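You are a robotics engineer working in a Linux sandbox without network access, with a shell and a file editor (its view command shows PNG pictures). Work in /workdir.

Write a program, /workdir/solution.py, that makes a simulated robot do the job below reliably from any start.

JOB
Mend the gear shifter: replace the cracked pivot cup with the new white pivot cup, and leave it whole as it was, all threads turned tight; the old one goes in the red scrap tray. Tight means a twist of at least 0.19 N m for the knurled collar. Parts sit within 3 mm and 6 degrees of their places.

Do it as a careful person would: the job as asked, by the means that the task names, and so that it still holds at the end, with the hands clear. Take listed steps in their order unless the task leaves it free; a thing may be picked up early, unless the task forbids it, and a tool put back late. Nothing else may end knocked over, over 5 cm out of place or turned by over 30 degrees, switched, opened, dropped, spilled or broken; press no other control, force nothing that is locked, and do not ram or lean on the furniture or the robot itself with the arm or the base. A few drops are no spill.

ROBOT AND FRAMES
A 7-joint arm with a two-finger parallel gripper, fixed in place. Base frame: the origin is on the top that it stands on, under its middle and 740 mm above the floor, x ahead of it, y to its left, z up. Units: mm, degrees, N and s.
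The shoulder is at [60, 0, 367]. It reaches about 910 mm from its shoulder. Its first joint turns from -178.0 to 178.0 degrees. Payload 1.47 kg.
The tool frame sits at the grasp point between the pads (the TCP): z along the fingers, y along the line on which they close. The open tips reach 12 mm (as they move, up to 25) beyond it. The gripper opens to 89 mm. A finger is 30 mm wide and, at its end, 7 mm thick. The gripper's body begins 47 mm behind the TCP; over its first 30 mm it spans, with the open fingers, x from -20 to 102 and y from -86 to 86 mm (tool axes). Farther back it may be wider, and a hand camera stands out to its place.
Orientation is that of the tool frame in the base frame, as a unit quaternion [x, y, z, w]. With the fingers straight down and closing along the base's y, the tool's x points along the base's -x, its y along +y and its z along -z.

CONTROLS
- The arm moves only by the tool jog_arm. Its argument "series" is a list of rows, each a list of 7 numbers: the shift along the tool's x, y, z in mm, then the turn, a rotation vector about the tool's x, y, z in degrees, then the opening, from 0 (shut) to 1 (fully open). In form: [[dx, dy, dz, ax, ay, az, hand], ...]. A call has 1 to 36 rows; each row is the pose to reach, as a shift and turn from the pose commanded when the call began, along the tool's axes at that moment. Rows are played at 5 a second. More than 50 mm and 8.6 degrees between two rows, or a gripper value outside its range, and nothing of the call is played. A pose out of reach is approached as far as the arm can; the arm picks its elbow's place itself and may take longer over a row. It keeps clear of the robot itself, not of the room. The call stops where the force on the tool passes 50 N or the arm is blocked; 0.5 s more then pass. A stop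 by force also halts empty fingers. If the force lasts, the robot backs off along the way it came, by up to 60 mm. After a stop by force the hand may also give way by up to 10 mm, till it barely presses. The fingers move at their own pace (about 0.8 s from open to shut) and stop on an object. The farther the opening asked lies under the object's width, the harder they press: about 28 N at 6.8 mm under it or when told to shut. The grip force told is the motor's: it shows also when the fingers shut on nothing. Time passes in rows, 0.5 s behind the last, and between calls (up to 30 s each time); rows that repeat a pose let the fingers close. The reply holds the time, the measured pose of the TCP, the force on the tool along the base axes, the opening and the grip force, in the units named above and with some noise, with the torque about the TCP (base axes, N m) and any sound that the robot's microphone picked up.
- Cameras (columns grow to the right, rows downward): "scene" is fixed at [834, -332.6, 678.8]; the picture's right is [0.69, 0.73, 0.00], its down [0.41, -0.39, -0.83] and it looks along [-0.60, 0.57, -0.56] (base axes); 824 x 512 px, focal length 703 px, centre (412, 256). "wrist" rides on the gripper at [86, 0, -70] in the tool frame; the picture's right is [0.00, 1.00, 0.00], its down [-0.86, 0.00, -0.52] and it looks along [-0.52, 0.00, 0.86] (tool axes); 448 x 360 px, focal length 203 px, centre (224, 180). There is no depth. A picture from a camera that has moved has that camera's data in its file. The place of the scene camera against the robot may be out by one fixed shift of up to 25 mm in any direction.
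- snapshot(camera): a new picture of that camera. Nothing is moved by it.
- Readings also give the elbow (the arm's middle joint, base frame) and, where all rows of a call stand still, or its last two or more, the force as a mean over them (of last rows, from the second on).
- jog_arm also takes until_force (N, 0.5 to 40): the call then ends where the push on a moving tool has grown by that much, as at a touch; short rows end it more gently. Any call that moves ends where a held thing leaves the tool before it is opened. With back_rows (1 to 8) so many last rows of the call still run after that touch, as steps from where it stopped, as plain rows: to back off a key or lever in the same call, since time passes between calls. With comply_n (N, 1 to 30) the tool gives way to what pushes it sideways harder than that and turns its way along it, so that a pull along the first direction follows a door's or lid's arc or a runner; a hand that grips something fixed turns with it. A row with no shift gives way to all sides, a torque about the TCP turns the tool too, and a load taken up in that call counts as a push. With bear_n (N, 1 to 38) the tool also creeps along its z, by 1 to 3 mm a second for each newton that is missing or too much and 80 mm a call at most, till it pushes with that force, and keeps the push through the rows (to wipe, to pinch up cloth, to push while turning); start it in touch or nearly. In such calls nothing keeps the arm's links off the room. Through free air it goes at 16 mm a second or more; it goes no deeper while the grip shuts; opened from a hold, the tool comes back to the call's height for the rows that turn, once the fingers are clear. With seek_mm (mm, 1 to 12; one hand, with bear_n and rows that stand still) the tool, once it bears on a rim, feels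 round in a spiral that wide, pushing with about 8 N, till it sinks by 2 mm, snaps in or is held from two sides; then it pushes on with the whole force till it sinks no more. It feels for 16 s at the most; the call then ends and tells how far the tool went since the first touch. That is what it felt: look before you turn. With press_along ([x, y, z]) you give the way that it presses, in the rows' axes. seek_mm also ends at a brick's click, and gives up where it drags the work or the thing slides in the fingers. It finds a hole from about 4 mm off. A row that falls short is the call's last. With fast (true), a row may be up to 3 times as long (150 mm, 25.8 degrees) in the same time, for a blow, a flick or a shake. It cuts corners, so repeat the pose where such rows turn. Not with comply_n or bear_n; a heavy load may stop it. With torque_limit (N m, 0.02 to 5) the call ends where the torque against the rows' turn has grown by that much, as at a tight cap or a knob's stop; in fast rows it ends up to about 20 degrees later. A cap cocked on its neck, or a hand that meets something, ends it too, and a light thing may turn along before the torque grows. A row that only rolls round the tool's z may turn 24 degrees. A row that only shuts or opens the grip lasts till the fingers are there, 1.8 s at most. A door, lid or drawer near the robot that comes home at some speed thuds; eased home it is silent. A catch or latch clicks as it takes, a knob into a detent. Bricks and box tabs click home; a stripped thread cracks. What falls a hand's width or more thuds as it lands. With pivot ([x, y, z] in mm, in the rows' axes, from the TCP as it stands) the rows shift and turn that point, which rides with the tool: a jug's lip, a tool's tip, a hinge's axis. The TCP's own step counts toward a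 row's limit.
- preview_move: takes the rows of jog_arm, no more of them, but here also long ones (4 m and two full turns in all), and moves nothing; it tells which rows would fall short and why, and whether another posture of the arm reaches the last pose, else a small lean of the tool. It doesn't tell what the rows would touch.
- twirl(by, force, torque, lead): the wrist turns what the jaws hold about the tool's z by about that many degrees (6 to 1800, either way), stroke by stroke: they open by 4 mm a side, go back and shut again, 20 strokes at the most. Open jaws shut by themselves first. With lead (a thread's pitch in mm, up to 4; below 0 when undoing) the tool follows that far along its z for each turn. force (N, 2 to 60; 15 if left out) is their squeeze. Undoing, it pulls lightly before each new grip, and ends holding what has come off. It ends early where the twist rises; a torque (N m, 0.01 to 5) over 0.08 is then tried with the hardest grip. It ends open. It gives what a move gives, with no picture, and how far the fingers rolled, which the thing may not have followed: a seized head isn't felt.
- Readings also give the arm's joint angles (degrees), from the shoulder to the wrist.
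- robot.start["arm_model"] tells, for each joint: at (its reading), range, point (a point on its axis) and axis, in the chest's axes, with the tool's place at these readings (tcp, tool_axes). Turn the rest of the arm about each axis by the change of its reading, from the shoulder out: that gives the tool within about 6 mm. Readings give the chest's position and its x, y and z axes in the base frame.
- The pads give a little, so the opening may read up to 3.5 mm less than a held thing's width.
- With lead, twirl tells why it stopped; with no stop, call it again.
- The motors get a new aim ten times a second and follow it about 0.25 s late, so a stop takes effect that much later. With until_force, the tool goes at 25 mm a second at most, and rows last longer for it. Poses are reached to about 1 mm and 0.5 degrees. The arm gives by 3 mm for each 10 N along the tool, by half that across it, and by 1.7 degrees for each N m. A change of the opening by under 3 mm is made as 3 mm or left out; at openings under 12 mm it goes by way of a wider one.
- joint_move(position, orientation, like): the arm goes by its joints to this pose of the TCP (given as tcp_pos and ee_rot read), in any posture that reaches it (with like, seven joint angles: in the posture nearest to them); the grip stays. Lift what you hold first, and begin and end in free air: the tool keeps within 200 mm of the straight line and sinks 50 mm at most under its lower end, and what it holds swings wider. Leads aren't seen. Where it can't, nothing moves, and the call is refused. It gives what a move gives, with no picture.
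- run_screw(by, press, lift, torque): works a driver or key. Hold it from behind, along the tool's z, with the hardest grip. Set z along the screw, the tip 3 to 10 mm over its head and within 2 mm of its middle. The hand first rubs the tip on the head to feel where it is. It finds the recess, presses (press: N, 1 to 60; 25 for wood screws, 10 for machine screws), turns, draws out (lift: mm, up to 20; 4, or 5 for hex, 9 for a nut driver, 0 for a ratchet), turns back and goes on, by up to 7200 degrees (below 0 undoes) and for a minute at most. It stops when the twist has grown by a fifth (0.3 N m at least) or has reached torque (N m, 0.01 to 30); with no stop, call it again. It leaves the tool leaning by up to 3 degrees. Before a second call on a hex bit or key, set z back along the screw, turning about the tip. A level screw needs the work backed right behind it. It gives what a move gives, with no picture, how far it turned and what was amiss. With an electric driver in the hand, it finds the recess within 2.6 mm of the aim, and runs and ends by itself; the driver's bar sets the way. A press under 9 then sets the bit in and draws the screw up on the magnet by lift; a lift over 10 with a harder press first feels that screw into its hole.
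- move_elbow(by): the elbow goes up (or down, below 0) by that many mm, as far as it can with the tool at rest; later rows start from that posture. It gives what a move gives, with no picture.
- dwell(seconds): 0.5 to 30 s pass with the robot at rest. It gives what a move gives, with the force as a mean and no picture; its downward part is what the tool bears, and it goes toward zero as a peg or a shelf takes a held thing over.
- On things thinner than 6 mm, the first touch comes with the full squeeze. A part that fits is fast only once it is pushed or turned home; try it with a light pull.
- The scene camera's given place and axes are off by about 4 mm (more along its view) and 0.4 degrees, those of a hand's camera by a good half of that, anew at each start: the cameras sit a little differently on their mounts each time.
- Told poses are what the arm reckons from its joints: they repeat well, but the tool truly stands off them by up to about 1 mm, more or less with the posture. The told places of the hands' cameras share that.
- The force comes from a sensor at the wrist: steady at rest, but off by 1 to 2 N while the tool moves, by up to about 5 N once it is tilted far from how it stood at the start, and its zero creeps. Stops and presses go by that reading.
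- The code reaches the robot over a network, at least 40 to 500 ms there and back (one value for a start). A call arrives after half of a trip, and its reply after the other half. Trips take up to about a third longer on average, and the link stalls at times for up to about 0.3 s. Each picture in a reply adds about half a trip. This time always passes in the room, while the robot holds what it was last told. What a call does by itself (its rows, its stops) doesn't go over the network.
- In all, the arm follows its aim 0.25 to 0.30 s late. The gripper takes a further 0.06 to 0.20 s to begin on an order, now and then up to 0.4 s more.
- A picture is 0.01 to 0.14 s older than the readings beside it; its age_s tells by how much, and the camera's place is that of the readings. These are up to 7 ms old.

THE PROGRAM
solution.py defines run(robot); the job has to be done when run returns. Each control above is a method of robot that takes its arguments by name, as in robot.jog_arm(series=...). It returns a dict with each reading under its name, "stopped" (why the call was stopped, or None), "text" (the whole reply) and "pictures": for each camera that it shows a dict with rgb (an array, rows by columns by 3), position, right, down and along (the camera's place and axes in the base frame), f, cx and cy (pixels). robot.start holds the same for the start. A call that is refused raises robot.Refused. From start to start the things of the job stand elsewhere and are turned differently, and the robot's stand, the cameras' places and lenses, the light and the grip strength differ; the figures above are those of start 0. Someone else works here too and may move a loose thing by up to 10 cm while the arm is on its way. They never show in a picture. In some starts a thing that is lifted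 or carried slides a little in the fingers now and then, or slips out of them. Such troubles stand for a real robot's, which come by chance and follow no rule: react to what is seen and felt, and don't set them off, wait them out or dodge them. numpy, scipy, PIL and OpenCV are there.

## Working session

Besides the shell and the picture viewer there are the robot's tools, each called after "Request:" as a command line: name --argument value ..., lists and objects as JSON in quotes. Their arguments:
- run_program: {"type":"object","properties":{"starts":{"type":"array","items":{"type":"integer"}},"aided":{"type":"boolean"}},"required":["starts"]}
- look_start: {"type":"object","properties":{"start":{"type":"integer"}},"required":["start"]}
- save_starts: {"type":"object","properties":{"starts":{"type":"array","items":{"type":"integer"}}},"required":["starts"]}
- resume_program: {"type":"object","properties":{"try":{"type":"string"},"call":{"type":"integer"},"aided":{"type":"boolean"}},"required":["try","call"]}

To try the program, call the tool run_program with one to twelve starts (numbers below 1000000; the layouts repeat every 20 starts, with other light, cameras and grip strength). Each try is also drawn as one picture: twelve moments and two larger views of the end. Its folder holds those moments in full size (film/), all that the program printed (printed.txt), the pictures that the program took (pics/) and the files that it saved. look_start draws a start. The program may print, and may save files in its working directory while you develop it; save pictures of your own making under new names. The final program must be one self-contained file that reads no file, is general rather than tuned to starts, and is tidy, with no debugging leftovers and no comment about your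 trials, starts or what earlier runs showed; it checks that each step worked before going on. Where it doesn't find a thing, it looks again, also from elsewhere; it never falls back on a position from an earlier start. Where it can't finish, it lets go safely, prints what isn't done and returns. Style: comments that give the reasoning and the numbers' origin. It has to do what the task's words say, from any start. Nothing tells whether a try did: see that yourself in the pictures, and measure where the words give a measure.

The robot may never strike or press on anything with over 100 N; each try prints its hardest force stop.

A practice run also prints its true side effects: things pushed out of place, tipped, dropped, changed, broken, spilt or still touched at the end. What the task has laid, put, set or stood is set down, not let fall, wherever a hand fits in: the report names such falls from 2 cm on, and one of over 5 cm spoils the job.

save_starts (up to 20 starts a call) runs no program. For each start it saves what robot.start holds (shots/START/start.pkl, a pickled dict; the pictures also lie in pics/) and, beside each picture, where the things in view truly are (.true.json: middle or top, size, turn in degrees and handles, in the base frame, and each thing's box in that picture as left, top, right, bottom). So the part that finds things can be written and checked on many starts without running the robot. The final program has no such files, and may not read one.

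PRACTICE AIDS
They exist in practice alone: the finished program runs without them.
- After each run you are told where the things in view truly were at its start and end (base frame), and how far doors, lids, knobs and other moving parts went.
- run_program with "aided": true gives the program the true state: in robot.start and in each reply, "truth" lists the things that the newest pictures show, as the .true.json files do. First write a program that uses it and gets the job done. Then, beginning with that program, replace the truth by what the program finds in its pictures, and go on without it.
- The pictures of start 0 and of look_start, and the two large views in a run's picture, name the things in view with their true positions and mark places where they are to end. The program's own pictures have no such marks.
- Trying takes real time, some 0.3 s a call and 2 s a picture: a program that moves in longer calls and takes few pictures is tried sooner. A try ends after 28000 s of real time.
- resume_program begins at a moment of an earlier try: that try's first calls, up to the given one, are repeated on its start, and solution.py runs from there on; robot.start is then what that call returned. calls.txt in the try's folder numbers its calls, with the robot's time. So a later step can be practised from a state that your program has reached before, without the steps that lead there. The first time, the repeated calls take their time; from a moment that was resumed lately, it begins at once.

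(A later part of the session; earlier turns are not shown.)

```bash
cd /workdir/dev && cat p4_place.py
```

```text
# -------------------------------------------------------------------------------- the workplace

SURVEY_HEIGHT = 480       # the hand is far above everything here, and the arm still reaches 590 out
CARRY_HEIGHT = 55         # of a load's foot; loose things stand 42 mm high at most
SURE = 0.47               # fits of a thing that is there rate 0.55 to 0.9, those of other things below 0.4


def roomiest(options, gap_of):
    """Of (cost, option) pairs, the cheapest once a price for narrow gaps is added."""
    def price(gap):
        return 300 / min(gap, 35) if gap > 2 else np.inf

    best, lowest = None, np.inf
    for cost, option in sorted(options, key=lambda pair: pair[0]):
        if cost + price(np.inf) >= lowest:
            break
        cost += price(gap_of(option))
        if cost < lowest:
            best, lowest = option, cost
    if best is None:
        raise Failed("the hand has no room there")
    return best


class Workplace:
    """What is known of the room, and how the hand gets about in it and looks at it."""

    def __init__(self, robot):
        self.robot, self.arm, self.kinematics = robot, Arm(robot), Kinematics(robot.start)
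        picture = robot.start["pictures"]["wrist"]
        axes = Rotation.from_matrix(np.c_[picture["right"], picture["down"], picture["along"]]).as_matrix()
        self.mount = self.told_mount = self.arm.pose.inverse() @ Pose(picture["position"], axes)

        self.stand = Thing("robot's stand", None, STAND_SHAPE, solids=STAND_SOLIDS)
        self.stand.pose = Pose([0, 0, 0])
        self.housing = Thing("shifter", "red", HOUSING_SHAPE, 180, HOUSING_SOLIDS)
        self.leaflet = Thing("leaflet", "pale", LEAFLET_SHAPE, 360, LEAFLET_SOLIDS)
        self.tray = Thing("scrap tray", "red", TRAY_SHAPE, 180, TRAY_SOLIDS)
        self.holder = Thing("lever holder", "pale", HOLDER_SHAPE, 90)
        # The pinches keep the palm above the lever's top and the fingertips above the neck.
        # The boot is 57 mm wide, but hollow rubber: off the collar, it gives by 9 mm in the grip.
        self.boot = Part("dust boot", "dark", boot_shape(), seat=100, pinch=6, width=53, tilts=(90, 123))
        self.collar = Part("collar", "brass", COLLAR_SHAPE, seat=76, pinch=27, width=50)
        self.lever = Part("lever", "blue", LEVER_SHAPE, seat=37.5, pinch=85, width=12, sunk=57, solids=LEVER_SOLIDS)
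        self.old_cup = Part("cracked cup", "brown", cup_shape("brown"), seat=66, pinch=25, width=30, sunk=19)
        self.new_cup = Part("white cup", "pale", cup_shape("pale"), seat=66, pinch=25, width=30, sunk=19)
        self.things = [self.stand, self.housing, self.leaflet, self.tray, self.holder,
                       self.boot, self.collar, self.lever, self.old_cup, self.new_cup]

        self.held = self.grip = None            # the carried part, and its pose in the tool's axes
        self.table_rgb = self.table_points = self.table_axes = self.table_edge = self.bare = None
        self.walls = []

    def known(self, but=()):
        return [thing for thing in self.things if thing.pose and thing is not self.held and thing not in but]

    def pile(self, place):
        """The things that stand on or in one another at that place."""
        return [thing for thing in self.known() if flat_distance(thing.pose.origin, place) < 15]

    def on_shifter(self, part):
        return flat_distance(part.pose.origin, self.housing.pose.origin) < 0.1 and part is not self.held

    # ---- getting about

    def clearance(self, poses, but=()):
        """The least gap that hand, load and forearm leave at these poses; 0 if one is out of reach."""
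        obstacles = self.known(but) + self.walls
        skin = hand_skin(self.held.opening if self.held else self.arm.opening)
        body = skin[skin[:, 2] < 0]
        if self.held:
            skin = np.vstack([skin, self.grip.apply(self.held.points[::4])])
        gap = min(distance_to(obstacles, np.vstack([pose.apply(skin) for pose in poses])).min(),
                  min(table_top(pose.apply(body)).min() for pose in poses))
        obstacles = self.known([self.stand]) + self.walls + [DECK, table_top]   # it minds its column itself
        for pose in poses[::3]:
            joints = self.kinematics.solve(pose) if gap > 0 else None
            if joints is None:
                return 0
            centres, radii = self.kinematics.forearm(joints)
            gap = min(gap, (distance_to(obstacles, centres) - radii).min())
        return gap

    def choose(self, options, but=()):
        """The best of (cost, hand pose) pairs that can be reached from above."""
        def way_up(pose):
            heights = np.arange(pose.origin[2] + 90, 400, 30)
            return [pose.raised(rise) for rise in (0, 20, 40, 60)] + [overhead(pose, z) for z in heights]
        return roomiest(options, lambda pose: self.clearance(way_up(pose), but))

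    def hover(self, hand, things):
        """That hand pose, raised until fingers and load are well above those things."""
        lowest = hand.apply(self.grip.apply(self.held.points) if self.held else hand_skin(0))[:, 2].min()
        return hand.raised(max([thing.top() + 25 - lowest for thing in things] + [60]))

    def level_way(self, target, height, bulge):
        """Poses from over the hand to over the target, bowed sideways; the wrist never passes its end."""
        start, end = overhead(self.arm.aim, height), overhead(target, height)
        chord = end.origin - start.origin
        first = np.r_[self.arm.roll(), yaw_and_lean(start.axes)[1]]
        change = np.r_[roll_of(end), yaw_and_lean(end.axes)[1]] - first
        stations = [start]
        for k in fractions(max((np.linalg.norm(chord) + 2 * abs(bulge)) / 58, np.linalg.norm(change) / 30)):
            roll, *lean = first + k * change
            place = start.origin + k * chord + bulge * np.sin(np.pi * k) * unit(np.cross(UP, chord))
            stations.append(hand_pose(place, roll) @ Pose([0, 0, 0], turn(lean)))
        return [start] + through(stations)

    def kept_low(self, way):
        """The same way as low as there is room, so that a load that slips has little height to fall."""
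        heights = []
        for pose in way:
            spare = pose.apply(self.grip.apply(self.held.points))[:, 2].min() - CARRY_HEIGHT
            drop = 0
            while drop < spare and self.clearance([pose.raised(-drop - 10)]) > 30:
                drop = min(drop + 10, spare)
            heights.append(pose.origin[2] - drop)
        heights = ndimage.maximum_filter1d(heights, 3)      # clear between the poses as well
        return [Pose(at_height(pose.origin, z), pose.axes) for pose, z in zip(way, heights)]

    def travel(self, target):
        """Go up, across and down to a pose in free air. Loose things may not be where they were
        last seen, so on any longer way the empty hand keeps above the tallest of them."""
        def climb(pose, first, last):
            return [overhead(pose, first + k * (last - first)) for k in fractions(abs(last - first) / 55)[:-1]]

        start = self.arm.aim
        lowest = max(start.origin[2], target.origin[2])
        if flat_distance(start.origin, target.origin) > 30:
            above_all = self.hover(Pose([0, 0, 0], target.axes), self.known([self.stand, self.leaflet]))
            lowest = max(lowest, above_all.origin[2])
        ways = [((height - lowest + abs(bulge)) / 40, (height, bulge)) for bulge in (0, 100, -100, 200, -200)
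                for height in np.arange(lowest, max(lowest, SURVEY_HEIGHT) + 1, 35)]
        way = self.level_way(target, *roomiest(ways, lambda way: self.clearance(self.level_way(target, *way)[::-1])))
        if self.held:
            way = self.kept_low(way)
        self.arm.follow(through([start] + climb(start, start.origin[2], way[0].origin[2]) + way[:1] + way))
        self.arm.set_posture(self.kinematics.solve(way[-1]))
        if np.linalg.norm(way[-1].origin - target.origin) > 0.1:
            self.arm.follow(through([self.arm.aim] + climb(target, way[-1].origin[2], target.origin[2]) + [target]))

    # ---- looking

    def look(self):
        view = View(self.robot.snapshot(camera="wrist")["pictures"]["wrist"], self.arm.pose, self.mount, self.arm.width)
        if self.held:
            view.hide([(self.arm.pose @ self.grip).apply(points) for _, points in self.held.shape])
        view.classify(np.median(view.rgb, axis=(0, 1)) if self.table_rgb is None else self.table_rgb)
        return view

    def panorama(self, place, count=3):
        """Pictures all round from high above a place, or from as near to that as the arm gets."""
        radius = np.clip(flat_distance(place, SHOULDER), 280, 580)
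        place = at_height(SHOULDER + radius * heading(bearing(place - SHOULDER)), SURVEY_HEIGHT)
        rolls = ((np.arange(count) + 0.5) * 360 / count - 180) * (-1 if self.arm.roll() > 0 else 1)
        self.travel(hand_pose(place, rolls[0]))
        views = [self.look()]
        for roll in rolls[1:]:
            self.arm.line(hand_pose(place, roll))
            views.append(self.look())
        return views

    def look_at_rest(self, colour):
        """A picture, taken once nothing of that colour rolls about any more."""
        view = self.look()
        for _ in range(10):
            self.arm.rest(3)
            before, view = view, self.look()
            change = cv2.blur((view.colours[colour] - before.colours[colour]) * view.free, (3, 3))
            if np.abs(change).max() < 0.6:
                break
        return view

    def close_ups(self, place, colour):
        """Pictures of a place from three sides, from as near as the hand has room."""
        inward = unit(at_height(self.housing.pose.origin - place, 0))
        views = []
        for roll in (100, 0, -100) if self.arm.roll() > 0 else (-100, 0, 100):
            self.travel(self.choose([(rise / 8 + aside / 8 + abs(more) / 10,
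                                      hand_pose(place + rise * UP + aside * inward, roll + more))
                                     for rise in (110, 160, 240, 360) for aside in (0, 60, 120, 200)
                                     for more in (0, 35, -35)]))
            views.append(self.look() if views else self.look_at_rest(colour))
        return views

    def lookouts(self, first):
        """That place, and then others spread over the table but well away from its walls."""
        places = [first]
        for place in sorted(self.bare, key=lambda p: flat_distance(p, first)):
            if (self.table_edge(place) > 150 and 280 < flat_distance(place, SHOULDER) < 580
                    and min(flat_distance(place, other) for other in places) > 220):
                places.append(place)
        return places

    def look_alikes(self, thing):
        """The leaflet shows pictures of all the parts; the robot is both dark and pale."""
        return [other for other in self.known([thing])
                if other in (self.stand, self.leaflet) or other.colour == thing.colour]

    def sight(self, thing):
        """Take one picture. If the thing is about where it should be, update its pose and say so."""
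        views = [self.look().past(self.look_alikes(thing))]
        if self.on_shifter(thing):
            seated = Pose(at_height(thing.pose.origin, thing.seat))
            pose, rating = best_fit(thing.built_in(), [seated, seated.raised(8)], views, RISING)
            if abs(pose.origin[2] - thing.seat) < 2.5:
                pose = seated
        else:
            pose, rating = best_fit(thing, [thing.pose], views, SLIDING + TURNING * (thing is not self.lever))
        if rating > SURE:
            thing.pose = pose
        return rating > SURE

    def recognise(self, thing, views, grid, attitudes, levels=(0,), freedom=SLIDING + TURNING, keep=4):
        """The likeliest pose of the thing over that grid, resting at one of these heights."""
        guesses = [thing.pose] if thing.pose else []
        for level in levels:
            for axes in attitudes:
                height = thing.centre(thing.resting(level * UP, axes))[2]
                peaks = grid.peaks(grid.blobs(views, thing.colour, height, thing.radius), 6)
                guesses += [thing.resting(peak + level * UP, axes) for peak in peaks if self.table_edge(peak) > -30]
        return best_fit(thing, guesses, views, freedom, keep)

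    def inspect(self, thing, place):
        """Measure from close by how a thing stands, leans or lies at about that place."""
        views = [view.past(self.look_alikes(thing)) for view in self.close_ups(place, thing.colour)]
        grid, level = Grid(place, 140, 4), SLIDING + TURNING
        if isinstance(thing, Part):                     # it may also have fallen onto something
            pose, _ = self.recognise(thing, views, grid, thing.attitudes(), (0, 50), level + RISING, 10)
            results = []
            # Only its holes tell a part's ends apart. More freedom has to earn a clearly better fit.
            for guess in (pose, pose @ Pose([0, 0, thing.height], turn([180, 0, 0]))):
                on_table = thing.resting(at_height(thing.centre(guess), 0), guess.axes)
                results += [(0.08, *rated(thing, on_table, views, level)),
                            (0.04, *rated(thing, guess, views, level + RISING)),
                            (0.00, *rated(thing, guess, views, level + RISING + TIPPING))]
            _, pose, rating = max(results, key=lambda result: result[0] + result[2])
        else:
            pose, rating = self.recognise(thing, views, grid, thing.attitudes())
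        if rating > SURE:
            thing.pose = pose
        return rating > SURE

    def search(self, thing):
        """Find a thing that has fallen or been moved: first where it last was, then all over."""
        last = thing.centre()
        if self.inspect(thing, last):
            return
        for place in self.lookouts(last):
            views = [view.past(self.look_alikes(thing), self.table_edge) for view in self.panorama(place)]
            pose, rating = self.recognise(thing, views, Grid(place, 500, 5), thing.attitudes())
            if rating > SURE / 2 and self.inspect(thing, thing.centre(pose)):
                return
        raise Failed(f"the {thing.name} is nowhere to be seen")

    def review(self):
        """Look whether somebody has moved any of the loose things, perhaps into the hand's way."""
        views = self.panorama(self.housing.pose.origin, 6)
        for thing in self.known([self.stand, self.housing, self.leaflet]):
            if not self.on_shifter(thing):
                pose, rating = self.recognise(thing, [view.past(self.look_alikes(thing)) for view in views],
                                              Grid(thing.centre(), 140, 5), [thing.pose.axes])
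                if rating > SURE and flat_distance(pose.origin, thing.pose.origin) > 20:
                    thing.pose = pose

    # ---- the first look round

    def map_table(self, views):
        """The table's edge, and the places on it that are bare for 45 mm all round."""
        grid = Grid(views[0].hand.origin, 800, 5)
        table = find_table([view.past([self.stand]) for view in views], grid)
        self.bare = grid.points[::4, ::4][grid.spacing * ndimage.distance_transform_edt(table)[::4, ::4] > 45]
        self.table_points = np.vstack([grid.points[table], FOOT[1]])
        self.table_axes = about_z(cv2.minAreaRect(self.table_points[:, :2].astype(np.float32))[2])
        self.table_edge = fence(self.table_points, self.table_axes)

    def refit_mount(self, shifter, views):
        """The told place of the camera is some mm out. True if the shifter's outline then fits."""
        mount, share = calibrate(shifter, [view.past([self.stand]) for view in views], self.told_mount)
        if share < 0.55:                                # 0.7 to 0.9 on the real shifter
            return False
        self.mount = mount
        return True

    def spot_shifter(self, shifter, views):
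        """It shows as a dark knob above a red plate. The bare table round it gives the grey."""
        views = [view.past([self.stand]) for view in views]
        grid = Grid(views[0].hand.origin, 600, 5)
        places = grid.peaks(np.sqrt(grid.blobs(views, "dark", 120, 28) * grid.blobs(views, "red", 5, 110)), 4)
        guesses = [shifter.resting(place, axes) for place in places for axes in shifter.attitudes()]
        shifter.pose, rating = best_fit(shifter, guesses, views, SLIDING + TURNING)
        if rating < 0.35 or not self.refit_mount(shifter, views):
            return False
        ring = shifter.pose.apply(lathe(None, (0, 135), (0, 150))[1])
        samples = [sample(view.rgb, view.project(ring))[sample(view.free, view.project(ring)) > 0.99] for view in views]
        self.table_rgb = np.median(np.vstack(samples), axis=0)
        return True

    def update(self, views):
        for view in views:
            view.camera = view.hand @ self.mount
            view.classify(self.table_rgb)

    def find_shifter(self, shifter):
        self.arm.line(overhead(self.arm.aim, SURVEY_HEIGHT))
        views = self.panorama(self.arm.aim.origin)
        self.map_table(views)
        if not (self.spot_shifter(shifter, views)
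                or any(self.spot_shifter(shifter, self.panorama(place, 6)) for place in self.lookouts(self.arm.aim.origin))):
            raise Failed("the shifter is nowhere to be seen")

    def find(self, thing, views):
        """Find a thing in these pictures, or else in more of them, which are added to the list.
        From this far, only the place of a small part can be told, not which way up it is."""
        middle = self.housing.pose.origin
        attitudes = thing.attitudes() if thing.symmetry else [np.eye(3)]
        for place in self.lookouts(middle):
            if place is not middle:
                views += self.panorama(place)
            pose, rating = self.recognise(thing, [view.past(self.known(), self.table_edge) for view in views],
                                          Grid(middle, 800, 5), attitudes)
            if rating > SURE:
                thing.pose = pose
                return True
        return False

    def survey(self):
        """Find everything, and measure the shifter's axis to within half a millimetre."""
        for thing in self.things[1:]:
            thing.pose = None
        shifter = Thing("shifter", "red", HOUSING_SHAPE + boot_shape(self.boot.seat), 180)
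        self.find_shifter(shifter)
        outward = heading(bearing(shifter.pose.origin - SHOULDER))      # farther out, the deck hides less
        views = self.panorama(SHOULDER + max(flat_distance(shifter.pose.origin, SHOULDER), 400) * outward, 6)
        if not self.spot_shifter(shifter, views):
            raise Failed("the shifter is not where it first seemed to be")
        self.housing.pose = shifter.pose
        self.update(views)
        self.map_table(views)
        if not self.find(self.leaflet, views):
            raise Failed("the leaflet, which the arm must keep clear of, is nowhere to be seen")
        # Any side of the table may be a wall, but for the one from which the leaflet is read.
        self.walls = [fence(np.vstack([self.table_points, self.leaflet.pose.apply([0, -1000, 0])]), self.table_axes)]

        close = []
        for roll, height in ((135, 215), (45, 190), (-45, 215), (-135, 190)):
            move = self.arm.line if close else self.travel
            move(hand_pose(at_height(shifter.pose.origin, height), roll))
            close.append(self.look())
        if not self.refit_mount(shifter, close):
            raise Failed("the shifter does not look as it should")
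        self.housing.pose = shifter.pose
        for part in (self.old_cup, self.lever, self.collar, self.boot):
            part.pose = Pose(at_height(shifter.pose.origin, part.seat))
        self.update(views)
        for thing in (self.tray, self.holder, self.new_cup):
            if not self.find(thing, views) and thing is not self.holder:
                raise Failed(f"the {thing.name} is nowhere to be seen")
```

```bash
cd /workdir/dev && cat p5_job.py
```

```text
# -------------------------------------------------------------------------------------- the job

PAD = 20                  # the pads take a part this far beyond the TCP, 5 mm from their tips
LEANS = (0, 15, -15, 25, -25, 33, -33, 45, 55)      # below -35 the camera would meet the table
LEAD = 1.5                # the collar's thread: mm a turn, and four turns long
STROKE = 128              # the hand turns the collar between this roll and its opposite
TIGHT = 0.3               # N m: half as much again as asked for; the pads slip at about 0.4
ATTEMPTS = 5


class Job(Workplace):
    """Each step can be begun again from wherever a failed attempt has left its part."""

    # ---- taking a part

    def grasps(self, part, leans):
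        """(cost, hand pose) pairs that close across the part, however it stands or lies."""
        axis, tilt = part.pose.axis, np.eye(3)
        if abs(axis[2]) > 0.9:
            tilt = turn_between(UP, axis * np.sign(axis[2]))
            pinch = part.pose.apply([0, 0, part.pinch if axis[2] > 0 else min(part.pinch, part.height - part.pinch)])
            yaws = bearing(pinch - SHOULDER) + 180 - np.array(ROLLS)
        else:
            pinch = part.pose.apply([0, 0, max(part.pinch, 18)])    # leaves the tips room to stand it up
            yaws = bearing(axis) + np.array([0, 180])
        for yaw in yaws:
            for lean in leans:
                axes = tilt @ hand_axes(yaw, lean)
                hand = Pose(pinch - PAD * axes[:, 2], axes)
                hand = hand.raised(max(2 - hand.apply(hand_skin(part.width))[:, 2].min(), 0))
                righting = self.righting_lean(hand.inverse() @ part.pose)
                awkward = abs(righting) / 5 + 10 * (abs(righting) > 1) + 2 * max(righting - 60, -35 - righting, 0)
                if abs(roll_of(hand)) < 160:
                    yield abs(roll_of(hand)) / 15 + awkward, hand

    @staticmethod
    def righting_lean(grip):
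        """The lean of the hand at which a part that is held like this is upright."""
        return float(np.degrees(np.arctan2(grip.axis[0], -grip.axis[2])))

    def pick(self, part, leans=LEANS):
        """Close the fingers on a part. It may be moved until the last moment, so it is looked at
        from above and once more between the open fingers."""
        arm = self.arm
        for attempt in range(ATTEMPTS):
            arm.set_opening(part.opening)
            planned, pile = part.centre(), self.pile(part.pose.origin)
            hand = self.choose(self.grasps(part, leans), pile)
            self.travel(self.hover(hand, pile))
            if not self.sight(part):
                self.search(part)
                continue
            shift = part.centre() - planned
            if np.linalg.norm(shift) > 8:
                continue
            hand, planned = hand.shifted(shift), part.centre()
            above = self.hover(hand, pile)
            arm.line(above)
            if arm.line(hand, step=5, until_force=4):
                raise Failed(f"something is in the way to the {part.name}")
            if self.on_shifter(part) or self.sight(part) or attempt > 1:    # the fingers may hide it
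                shift = part.centre() - planned
                if np.linalg.norm(shift) < 4:
                    arm.line(hand.shifted(shift))
                    if arm.grip(part.width):
                        self.grip = arm.aim.inverse() @ part.pose
                        return
                    arm.set_opening(part.opening)
            arm.line(above)
        raise Failed(f"the {part.name} could not be gripped")

    def take(self, part, leans=LEANS):
        """Pick a part and lift it clear of what it sits in or on."""
        self.pick(part, leans)
        if part is self.collar and self.on_shifter(part):
            self.unscrew()
        self.held = part
        if self.arm.line(self.hover(self.arm.aim, self.pile(part.pose.origin)), step=5, until_force=15):
            self.held = None
            raise Failed(f"the {part.name} is stuck")

    def take_straight(self, part):
        """Hold a part along the fingers. One that has fallen over, or stands where only a leaning
        hand fits, is first stood up in the open."""
        for _ in range(ATTEMPTS):
            self.take(part)
            if abs(self.righting_lean(self.grip)) < 3:
                return
            self.park()
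        raise Failed(f"the {part.name} could not be stood up")

    # ---- putting it down

    def placing(self, spots, lean=None, rolls=ROLLS, but=()):
        """The hand pose that rests the held part on the best of these (cost, place) pairs."""
        lean = self.righting_lean(self.grip) if lean is None else lean
        return self.choose([(cost + abs(roll) / 15,
                             self.held.resting(spot, hand_pose(spot, roll, lean).axes @ self.grip.axes) @ self.grip.inverse())
                            for cost, spot in spots for roll in rolls], but)

    def lower(self, hand, slack=22, seek=False):
        """Let the held part down until it bears. One that has slid in the fingers bears a little
        early; more than `slack` early, it has caught (nothing here is under 29 mm high)."""
        arm, depth = self.arm, hand.origin[2]
        arm.line(hand.raised(arm.aim.origin[2] - depth))
        arm.to_height(depth - 6, step=2.5, until_force=4)
        if seek and arm.height > depth + slack:
            arm.follow([arm.aim] * 3, bear_n=8, seek_mm=6)
            if arm.height > depth + 3:
                arm.to_height(depth - 6, step=2, until_force=4)
        if arm.height > depth + slack:
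            raise Failed(f"the {self.held.name} caught on its way down")

    def let_go(self, part, pose):
        """Open, draw back, and see that the part has stayed in that pose."""
        self.arm.set_opening(part.opening)
        self.held, part.pose = None, pose
        self.arm.line(self.hover(self.arm.aim, self.pile(pose.origin)), step=12)
        if pose.axis[2] < 0.99 or not self.sight(part):     # a tilted part settles in another one
            self.search(part)

    def free_spots(self):
        """A few (cost, place) pairs on the bare table: roomy, in easy reach and near the shifter."""
        reach = np.linalg.norm((self.bare - SHOULDER)[:, :2], axis=1)
        spots = self.bare[(reach > 320) & (reach < 620)]
        room = np.min([distance_to(self.known() + [self.table_edge], spots + z * UP) for z in (10, 80, 150)], axis=0)
        costs = (np.linalg.norm(spots - self.housing.pose.origin, axis=1) / 10 - np.minimum(room, 130)) / 3
        chosen = []
        for i in np.argsort(costs):
            if len(chosen) < 6 and all(flat_distance(spots[i], spot) > 70 for _, spot in chosen):
                chosen.append((costs[i], spots[i]))
        return chosen

    def park(self):
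        """Set the held part aside, as nearly upright as the hand can lean. From up to 45 degrees a
        squat part then tips onto its foot; one that was upside down gets as far as its side."""
        part, lean = self.held, self.righting_lean(self.grip)
        if part is self.lever:
            if self.stand_lever():
                return
            lean -= 90 * np.sign(lean)
        hand = self.placing(self.free_spots(), np.clip(lean, min(LEANS), max(LEANS)))
        self.travel(self.hover(hand, []))
        self.lower(hand)
        self.let_go(part, hand @ self.grip)

    def approach(self, thing, placing):
        """Bring the held part over a loose thing, which may have been moved; returns placing()."""
        for _ in range(ATTEMPTS):
            planned, hand = thing.centre(), placing()
            self.travel(self.hover(hand, [thing]).raised(20))
            if not self.sight(thing):
                self.search(thing)
            elif flat_distance(thing.centre(), planned) < 8:
                return hand.shifted(thing.centre() - planned)
        raise Failed(f"the {thing.name} does not stay in its place")

    def stand_lever(self):
        """Upright, the lever keeps its seat ring. If the hand has no room at the holder, the hole
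        of the parked collar serves as well. False if it has room at neither."""
        def placing(stand):
            floor = stand.pose.origin + (4 if stand is self.holder else 0) * UP
            return self.placing([(0, floor)], but=[stand])

        for stand in self.known([thing for thing in self.things if thing not in (self.holder, self.collar)]):
            try:
                placing(stand)
            except Failed:
                continue
            hand = self.approach(stand, lambda: placing(stand))
            self.lower(hand, seek=True)
            self.let_go(self.lever, hand @ self.grip)
            if stand is self.collar:                    # its wide hole lets the lever lean
                self.search(self.lever)
            return True
        return False

    # ---- the thread

    def regrip_collar(self, roll):
        """The collar stays on its thread while the hand turns back."""
        collar = self.collar
        self.arm.set_opening(collar.width + 12)
        self.arm.roll_to(roll)
        self.arm.line(hand_pose(collar.pose.apply([0, 0, collar.pinch + PAD]), roll))
        if not self.arm.grip(collar.width):
            raise Failed("the collar is not between the fingers")

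    def turn_collar(self, roll, **options):
        before = self.arm.roll()
        stopped = self.arm.roll_to(roll, LEAD, **options)
        height = self.collar.pose.origin[2] - LEAD * (self.arm.roll() - before) / 360
        self.collar.pose = Pose(at_height(self.collar.pose.origin, max(height, self.collar.seat)))
        return stopped

    def unscrew(self):
        """Four turns take six strokes. After each, a light pull tells whether the collar is free."""
        for _ in range(10):
            self.turn_collar(-STROKE)
            level = self.arm.aim
            if not self.arm.line(level.raised(8), step=1, until_force=5):
                return
            self.arm.line(level)
            self.regrip_collar(STROKE)
        raise Failed("the collar does not come off its thread")

    def screw(self):
        """Run the collar down until it resists, then tighten it in steps of 3 degrees (0.05 N m)."""
        for _ in range(10):
            if self.turn_collar(STROKE, torque_limit=0.2):
                break
            self.regrip_collar(-STROKE)
        else:
            raise Failed("the collar does not take its thread")
        self.regrip_collar(0)
        for _ in range(25):
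            self.arm.roll_to(self.arm.roll() + 3)
            if self.arm.twist > TIGHT:
                return
        raise Failed("the collar does not get tight")

    # ---- the steps

    def remove(self, part):
        self.take(part)
        self.park()

    def scrap(self, part):
        def placing():
            """The middle of the tray's floor, or as near to that as the arm reaches."""
            return self.placing([(np.hypot(x, y) / 5, self.tray.pose.apply([x, y, 4]))
                                 for x in (0, 22, -22, 44, -44) for y in (0, 16, -16)])

        self.take_straight(part)
        try:
            placing()
        except Failed:                                  # a hand that leans outward reaches farther
            self.park()
            self.take(part, leans=[33])
        hand = self.approach(self.tray, placing)
        self.lower(hand)
        self.let_go(part, hand @ self.grip)
        if np.any(np.abs(self.tray.pose.local(part.centre())) > [68, 52, 30]):
            raise Failed(f"the {part.name} is not in the tray")

    def install(self, part):
        self.take_straight(part)
        threaded = part is self.collar
        seat = at_height(self.housing.pose.origin, part.seat + 4 * LEAD * threaded)
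        pile = self.pile(seat)
        hand = self.placing([(0, seat)], rolls=[-STROKE] if threaded else ROLLS, but=pile)
        self.travel(self.hover(hand, pile))
        # The cup can catch on the socket's rim, only 15 mm above its seat. The squeezed boot bears
        # on the collar, 12 mm above its seat; let go, it springs round and slides home.
        self.lower(hand, slack=9 if part is self.new_cup else 22, seek=True)
        if threaded:
            self.held, part.pose = None, Pose(seat)
            self.screw()
        self.let_go(part, Pose(at_height(seat, part.seat)))
        if not self.on_shifter(part) or part.pose.origin[2] != part.seat:
            raise Failed(f"the {part.name} is not in its seat")

    def regroup(self):
        """After a failed attempt: get the hand free and empty, and know where everything is."""
        arm, part = self.arm, self.held
        if part and arm.held_width is not None:
            arm.line(self.hover(arm.aim, self.pile(arm.aim.apply([0, 0, PAD]))), step=5, until_force=15)
            self.review()
            self.park()
            return
        self.held = None
        if part:
            part.pose = part.resting(at_height(part.centre(arm.pose @ self.grip), 0), np.eye(3))
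        self.back_off(215)
        if part:
            self.find_dropped(part)
        elif self.new_cup.pose:
            self.review()

    def find_dropped(self, part):
        if flat_distance(part.pose.origin, self.housing.pose.origin) < 10:  # it may be back in its seat
            part.pose = Pose(at_height(self.housing.pose.origin, part.seat))
            if self.sight(part):
                return
        self.search(part)

    def back_off(self, height):
        self.arm.set_opening(min(self.arm.width + 20, FULL_OPENING))
        self.arm.line(overhead(self.arm.aim, max(self.arm.height, height)), step=12)

    def persist(self, step, *arguments):
        for attempt in range(ATTEMPTS):
            try:
                if attempt:
                    self.regroup()
                return step(*arguments)
            except (Failed, self.robot.Refused) as trouble:
                print(f"Attempt {attempt + 1} failed: {trouble}.")
                if attempt == ATTEMPTS - 1:
                    raise

    def withdraw(self):
        """Leave the hand empty and well above the work; what it holds is set down first."""
        try:
            if self.held and self.arm.held_width is not None:
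                self.arm.to_height(0, step=3, until_force=4)
            self.back_off(320)
        except (Failed, self.robot.Refused) as trouble:
            print(f"The hand could not be taken clear: {trouble}.")

    def mend(self):
        steps = [("find the shifter, the white cup and the tray", self.survey),
                 ("take off the dust boot", self.remove, self.boot),
                 ("unscrew the collar", self.remove, self.collar),
                 ("lift out the lever with its seat ring", self.remove, self.lever),
                 ("put the cracked cup in the scrap tray", self.scrap, self.old_cup),
                 ("put in the white cup", self.install, self.new_cup),
                 ("put back the lever with its seat ring", self.install, self.lever),
                 ("screw the collar on tight", self.install, self.collar),
                 ("put back the dust boot", self.install, self.boot)]
        try:
            while steps:
                self.persist(*steps[0][1:])
                print(f"Done: {steps.pop(0)[0]}.")
        except (Failed, self.robot.Refused):
            print("Not done: " + "; ".join(step[0] for step in steps) + ".")
        self.withdraw()


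def run(robot):
    Job(robot).mend()
```

```bash
cd /workdir/dev && cat log.py drop.py core.py sum.py drops.py ed.py v.py t5.py t6.py; ls /workdir /workdir/tries* | head -80
```

```text
# ---- development log
import pickle as _pk, time as _time, builtins as _b, traceback as _tb
_STD=('time','tcp_pos','ee_rot','force','wrist_torque','grip_width','grip_force','joint angles','elbow','chest position','chest axes',"joints allow a turn about the tool's z of",'mean force')
_LF=open('log.txt','w')
def _p(*a): _b.print(*a,file=_LF,flush=True)
def print(*a):
    _p('>>>',*a)
    if not str(a[0]).startswith('Done') or 'back the dust' in a[0]: _b.print(*a)
def angle_between(a,b): return float(np.degrees(np.arccos(np.clip(a@b,-1,1))))
def _ps(p):
    if p is None: return 'None'
    return '%s tilt %.1f yaw %.0f'%(p.origin.round(1).tolist(),angle_between(p.axis,UP),bearing(p.axis if abs(p.axis[2])<.9999 else p.axes[:,0]))
class _Log:
    def __init__(s,robot): s._r=robot; s.start=robot.start; s.Refused=robot.Refused; s.n=0; s.last=robot.start; s.seen={}; s.snaps=[]; s.truth={}
    due=None
    def inject(s,f,kw):
        j=_J[0]
        if not (j.held and j.arm.held_width) or s.due is None or 'bear_n' in kw: return f(**kw)
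        rows=[list(r) for r in kw['series']]
        if s.due>=len(rows): s.due-=len(rows); return f(**kw)
        k=s.due; s.due=None; rows=(rows+rows[-1:]*3)[:k+3]; rows=[list(r) for r in rows]
        for r in rows[k:]: r[6]=min((j.arm.width+22)/89,1)
        f(series=rows); s.n+=1; r=dict(f(series=[[0,0,0,0,0,0,0]])); r['stopped']='the held thing left the tool; the commanded pose is now the measured one'
        _p('>>> INJECT',j.held.name,'foot %.0f'%(Pose(r['tcp_pos'],j.arm.aim.axes)@j.grip).apply(j.held.points)[:,2].min(),r['tcp_pos']); return r
    def __getattr__(s,name):
        f=getattr(s._r,name)
        def call(**kw):
            s.n+=1
            try: r=s.inject(f,kw) if name=='jog_arm' else f(**kw)
            except s.Refused as e: _p(f'#{s.n}',name,'REFUSED',e); raise
            if name=='snapshot':
                s.snaps.append(dict(n=s.n,cam=kw['camera'],pic=r['pictures'][kw['camera']],truth=r.get('truth'),last={k:v for k,v in s.last.items() if k not in('pictures','truth')}))
                _p(f'#{s.n} snap {len(s.snaps)-1}',kw['camera'])
                for t in r.get('truth') or []:
                    s.truth[t['name']]=t
                    v=(t.get('centre'),t.get('yaw'),t.get('tilt'),t.get('foot_top_z'))
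                    if s.seen.get(t['name'])!=v and t['name']!='scrap': _p('      T',t['name'],*v)
                    s.seen[t['name']]=v
            elif 'tcp_pos' in r:
                s.last=r; R=Rotation.from_quat(r['ee_rot']).as_matrix(); y,l=yaw_and_lean(R)
                _p(f'#{s.n}',name[:5],{k:v for k,v in kw.items() if k not in('series','position','orientation','like')} or '','t',r['time'],r['tcp_pos'],'yaw %.0f lean %.0f %.0f'%(y,l[0],l[1]),'F',r.get('mean force',r['force']),'Tz',r['wrist_torque'][2],'w',r['grip_width'],r['grip_force'],'q',[round(q) for q in r['joint angles']],*[l[:110] for l in r['text'].split('\n') if l.split(':')[0] not in _STD])
            else: _p(f'#{s.n}',name,r['text'][:300])
            return r
        return call
_bf=best_fit
def best_fit(thing,guesses,views,*a,**k):
    p,q=_bf(thing,guesses,views,*a,**k); _p('   FIT',thing.name,len(views),'views',_ps(p),'q %.2f'%q); return p,q
_rm=roomiest
def roomiest(options,gap_of):
    t=_time.process_time()
    try: b=_rm(options,gap_of)
    except Failed: _p('   PLAN none'); raise
    _p('   PLAN',(b.origin.round(1).tolist(),'roll %.0f'%roll_of(b),yaw_and_lean(b.axes)[1].round().tolist()) if isinstance(b,Pose) else [round(x) for x in b],'gap %.0f'%gap_of(b),'%.1fs'%(_time.process_time()-t)); return b
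_cal=calibrate
def calibrate(sh,v,m):
    r=_cal(sh,v,m); _p('   CAL',_ps(sh.pose),(m.inverse()@r[0]).origin.round(1),'%.2f'%r[1]); return r
def _wrap(name):
    f=getattr(Job,name)
    def g(s,*a,**k):
        _p('  >',name,*[x.name for x in a if isinstance(x,Thing)]); r=f(s,*a,**k)
        if name in('inspect','search'): _p('  <',name,r,_ps(a[0].pose))
        return r
    setattr(Job,name,g)
for _n in ('pick','park','lower','let_go','inspect','search','regroup','screw','unscrew','find','review'): _wrap(_n)
_J=[None]; _DROP={}
_ini=Job.__init__
def _init(s,r): _J[0]=s; _ini(s,r); s.rng=np.random.default_rng(int(r.start['pictures']['wrist']['rgb'].sum())); s.dropped=set()
Job.__init__=_init
_ps_=Job.persist
def _persist(s,step,*a):
    s.robot.due=None
    if a and s.rng.random()<_DROP.get(a[0].name,0): s.robot.due=int(s.rng.integers(10,38))
    return _ps_(s,step,*a)
Job.persist=_persist
_lk=Job.look
def _look(s):
    v=_lk(s); P=lambda p: p and (p.origin,p.axes)
    s.robot.snaps[-1]['state']=dict(mount=P(s.mount),rgb=s.table_rgb,poses={t.name:P(t.pose) for t in s.things},held=s.held and s.held.name,grip=P(s.grip)); return v
Job.look=_look
_run=run
def run(robot):
    L=_Log(robot); t=_time.process_time()
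    try: _run(L)
    except Exception: print(_tb.format_exc()[-900:])
    finally:
        _pk.dump(dict(start=dict(robot.start),snaps=L.snaps),open('snaps.pkl','wb')); print('cpu',round(_time.process_time()-t),'snaps',len(L.snaps))
_DROP.update({'dust boot':.5,'collar':.5,'lever':.3,'cracked cup':.6,'white cup':.8})
import os; os.environ['OPENBLAS_NUM_THREADS']='1'
for f in ('p1_geom','p2_arm','p3_vision','p4_place','p5_job'): exec(compile(open(f'/workdir/dev/{f}.py').read(),f,'exec'))
from u import *
from layouts import layout
import time,sys
np.set_printoptions(suppress=True,linewidth=170,precision=2)
def tpose(t): return Pose([*t['centre'][:2],t.get('foot_top_z',[0])[0]],about_z(t['yaw']))
def angle_between(a,b): return float(np.degrees(np.arccos(np.clip(a@b,-1,1))))
def ps(p): return 'None' if p is None else '%s tilt %.1f yaw %.0f'%(p.origin.round(1).tolist(),angle_between(p.axis,UP),bearing(p.axis if abs(p.axis[2])<.9999 else p.axes[:,0]))
def draw(v,*tp,k=1,crop=None):
    im=cv2.resize(v.raw,None,fx=k,fy=k,interpolation=cv2.INTER_CUBIC)
    for t,p in tp:
        if p is not None:
            for a in v.project(p.apply(v.outline(t,p)[0]))*k: cv2.circle(im,tuple(int(x) for x in a),0 if k<4 else 1,(0,255,0),-1)
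    return cut(v,im,crop,k) if crop is not None else im
def cut(v,im,c,k,h=150):
    u=v.project(c)*k; return cv2.getRectSubPix(im,(2*h,2*h),(float(u[0]),float(u[1])))
def cmap(v,c,k=1,crop=None):
    im=cv2.resize((v.colours[c]*255*(.3+.7*v.free)).astype(np.uint8),None,fx=k,fy=k); return cut(v,im,crop,k) if crop is not None else im
class Fake:
    def __init__(s,run):
        d=snaps(run); s.start=d['start']; s.D=d['snaps']; s.job=Job(s)
    def snapshot(s,camera): return {'pictures':{camera:s.D[s.i]['pic']}}
    def at(s,i):
        s.i=i; j=s.job; sn=s.D[i]; st=sn['state']; P=lambda p: p and Pose(*p)
        j.arm._read(sn['last']); j.arm.aim=j.arm.pose; j.arm.opening=j.arm.width; j.mount=P(st['mount']); j.table_rgb=st['rgb']; j.grip=P(st['grip']); j.held=None
        for t in j.things:
            t.pose=P(st['poses'].get(t.name))
            if t.name==st['held']: j.held=t
        return j
    def view(s,i):
        v=s.at(i).look(); v.raw=s.D[i]['pic']['rgb']; return v
import sys,re,glob,collections
Q=collections.defaultdict(list)
for f in sorted(sum([glob.glob('/workdir/runs/%s*/log.txt'%a) for a in sys.argv[1:]],[])):
    L=open(f).read().split('\n'); r=f.split('/')[-2]; ev=[]; step=0; gaps=[]; tz=[]; fmax=0
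    for i,l in enumerate(L):
        if l.startswith('>>> Done'): step+=1
        m=re.match(r'   FIT (.*) (\d+) views .* q (\S+)',l)
        if m: Q[(m[1],min(int(m[2]),6),step)].append((float(m[3]),r[4:]))
        m=re.search(r'gap (\d+)',l)
        if m and int(m[1])<18: gaps.append('%d:%s'%(step,m[1]))
        if 'bear_n' in l: ev.append('seek%d'%step)
        if l.startswith('  > search'): ev.append('search%d:%s'%(step,l[11:]))
        if l.startswith('>>> Att') or l.startswith('>>> Not') or 'REFUSED' in l: ev.append('[%d %s]'%(step,l[22:70]))
        if 'out of reach' in l and l[0]=='#': ev.append('short%d'%step)
        if l.startswith('  > let_go collar') and step==7: tz+=re.findall(r'Tz (\S+)',L[i-1])
        if l.startswith('   CAL'): Q[('cal',0,0)].append((float(l.split()[-1]),r[4:]))
        m=re.search(r' F (\[.*?\])',l)
        if m: fmax=max(fmax,sum(x*x for x in eval(m[1]))**.5)
    print(r,'steps',step,'Tz',*tz,'F %.0f'%fmax,'gaps',*gaps,'|',*ev)
for k in sorted(Q): v=sorted(Q[k]); print(k,len(v),'med',v[len(v)//2][0],v[:3])
import sys,re,glob
NM={'dust boot':'rubber dust boot','collar':'knurled collar','lever':'shift lever','cracked cup':'cracked pivot cup','white cup':'white pivot cup'}
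for f in sorted(sum([glob.glob('/workdir/runs/%s*/log.txt'%a) for a in sys.argv[1:]],[])):
    L=open(f).read().split('\n'); print(f.split('/')[-2]); part=None; snap=0
    for i,l in enumerate(L):
        m=re.match(r'  > pick (.*)',l)
        if m: part=m[1]
        m=re.search(r'^#(\d+) snap (\d+)',l)
        if m: snap=int(m[2])
        if 'slipped out' in l and l.startswith('>>>'):
            inj=[x for x in L[i-4:i] if 'INJECT' in x]; call=[x for x in L[i-4:i] if x[0]=='#'][-1].split()[0]
            j=next((k for k in range(i+1,len(L)) if L[k].startswith('>>> Done') or L[k].startswith('>>> Att') or L[k].startswith('>>> Not')),len(L)-1)
            k=next((k for k in range(i,j) if L[k].startswith('  < inspect')),j)
            T=[x.strip()[2+len(NM.get(part,'')):] for x in L[i:k] if x.strip().startswith('T '+NM.get(part,'?'))]
            print('  ',call,'s%d'%snap,part,re.search(r'foot \d+',inj[0])[0] if inj else 'REAL','| T',T[-1] if T else '-','|',L[k][12:] if k<j else '-','| insp',sum(x.startswith('  < inspect') for x in L[i:j]),'|','ok' if 'Done' in L[j] else L[j][22:60])
def sub(f,a,b):
    s=open(f).read(); assert s.count(a)==1,(f,a,s.count(a)); open(f,'w').write(s.replace(a,b))
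def span(f,a,b,new):
    s=open(f).read(); i=s.index(a); j=s.index(b,i) if b else len(s); open(f,'w').write(s[:i]+new+s[j:])
from u import *
import sys
ims=[]; n=4; k=1
for a in sys.argv[1:]:
    if a[0]=='n': n=int(a[1:]); continue
    if a[0]=='k': k=float(a[1:]); continue
    run,ids=a.split(':'); D=snaps(run)['snaps']
    for i in ids.split(','):
        for j in (range(int(i.split('..')[0]),int(i.split('..')[1])+1) if '..' in i else [int(i)]):
            im=D[j]['pic']['rgb']; kk=k*448/im.shape[1]; im=cv2.resize(im,None,fx=kk,fy=kk,interpolation=cv2.INTER_AREA if kk<1 else cv2.INTER_CUBIC)
            cv2.putText(im,str(j),(3,14),0,0.5,(0,255,0)); ims.append(im)
tile(ims,n)
from core import *
F=Fake('013_start60'); j=F.at(13)
j.map_table([F.view(i) for i in range(3,9)]); j=F.at(13)
hand=hand_pose(at_height(j.housing.pose.origin,126),0); j.grip=hand.inverse()@j.boot.pose; j.held=j.boot; j.arm.aim=hand.raised(91)
def follow(ps_,**k):
    print([p.origin.round().tolist() for p in ps_]); j.arm.aim=ps_[-1]
j.arm.follow=follow; j.arm.set_posture=lambda q: print(q)
t=time.time(); h=j.placing(j.free_spots(),0); j.travel(j.hover(h,[])); print(time.time()-t)
j.travel(hand.raised(91)); print(time.time()-t)
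j.held=None; j.travel(j.hover(h,[]))
from core import *
import re
F=Fake('013_start60'); K=F.job.kinematics; out=[]
for f in sorted(glob.glob('/workdir/runs/01[23]*/log.txt')):
    q=None; step=0
    for l in open(f):
        if l.startswith('>>> Done'): step+=1
        m=re.search(r' t (\S+) (\[.*?\]) .* w (\S+) (\S+) q (\[.*?\])',l)
        if not m: continue
        q1=np.array(eval(m[5]),float); t1=float(m[1])
        if ' joint ' in l:
            P=np.array([K.forward(q+k*(q1-q))[0][-1] for k in np.linspace(0,1,11)]); P-=np.linspace(P[0],P[-1],11)
            out.append((round(np.linalg.norm(P[:,:2],axis=1).max()),round(P[:,2].min()),round(P[:,2].max()),f[-15:-8],step,'held' if float(m[4])>1 else '',m[2],round(t1-t,1),np.abs(q1-q).max()))
        q=q1; t=t1
out.sort(reverse=True); print(len(out)); [print(o) for o in out[:12]]; print(); [print(o) for o in [o for o in out if o[5]][:25]]
/workdir:
__pycache__
dev
pics
runs
shots
solution.py
start0ls: cannot access '/workdir/tries*': No such file or directory
```

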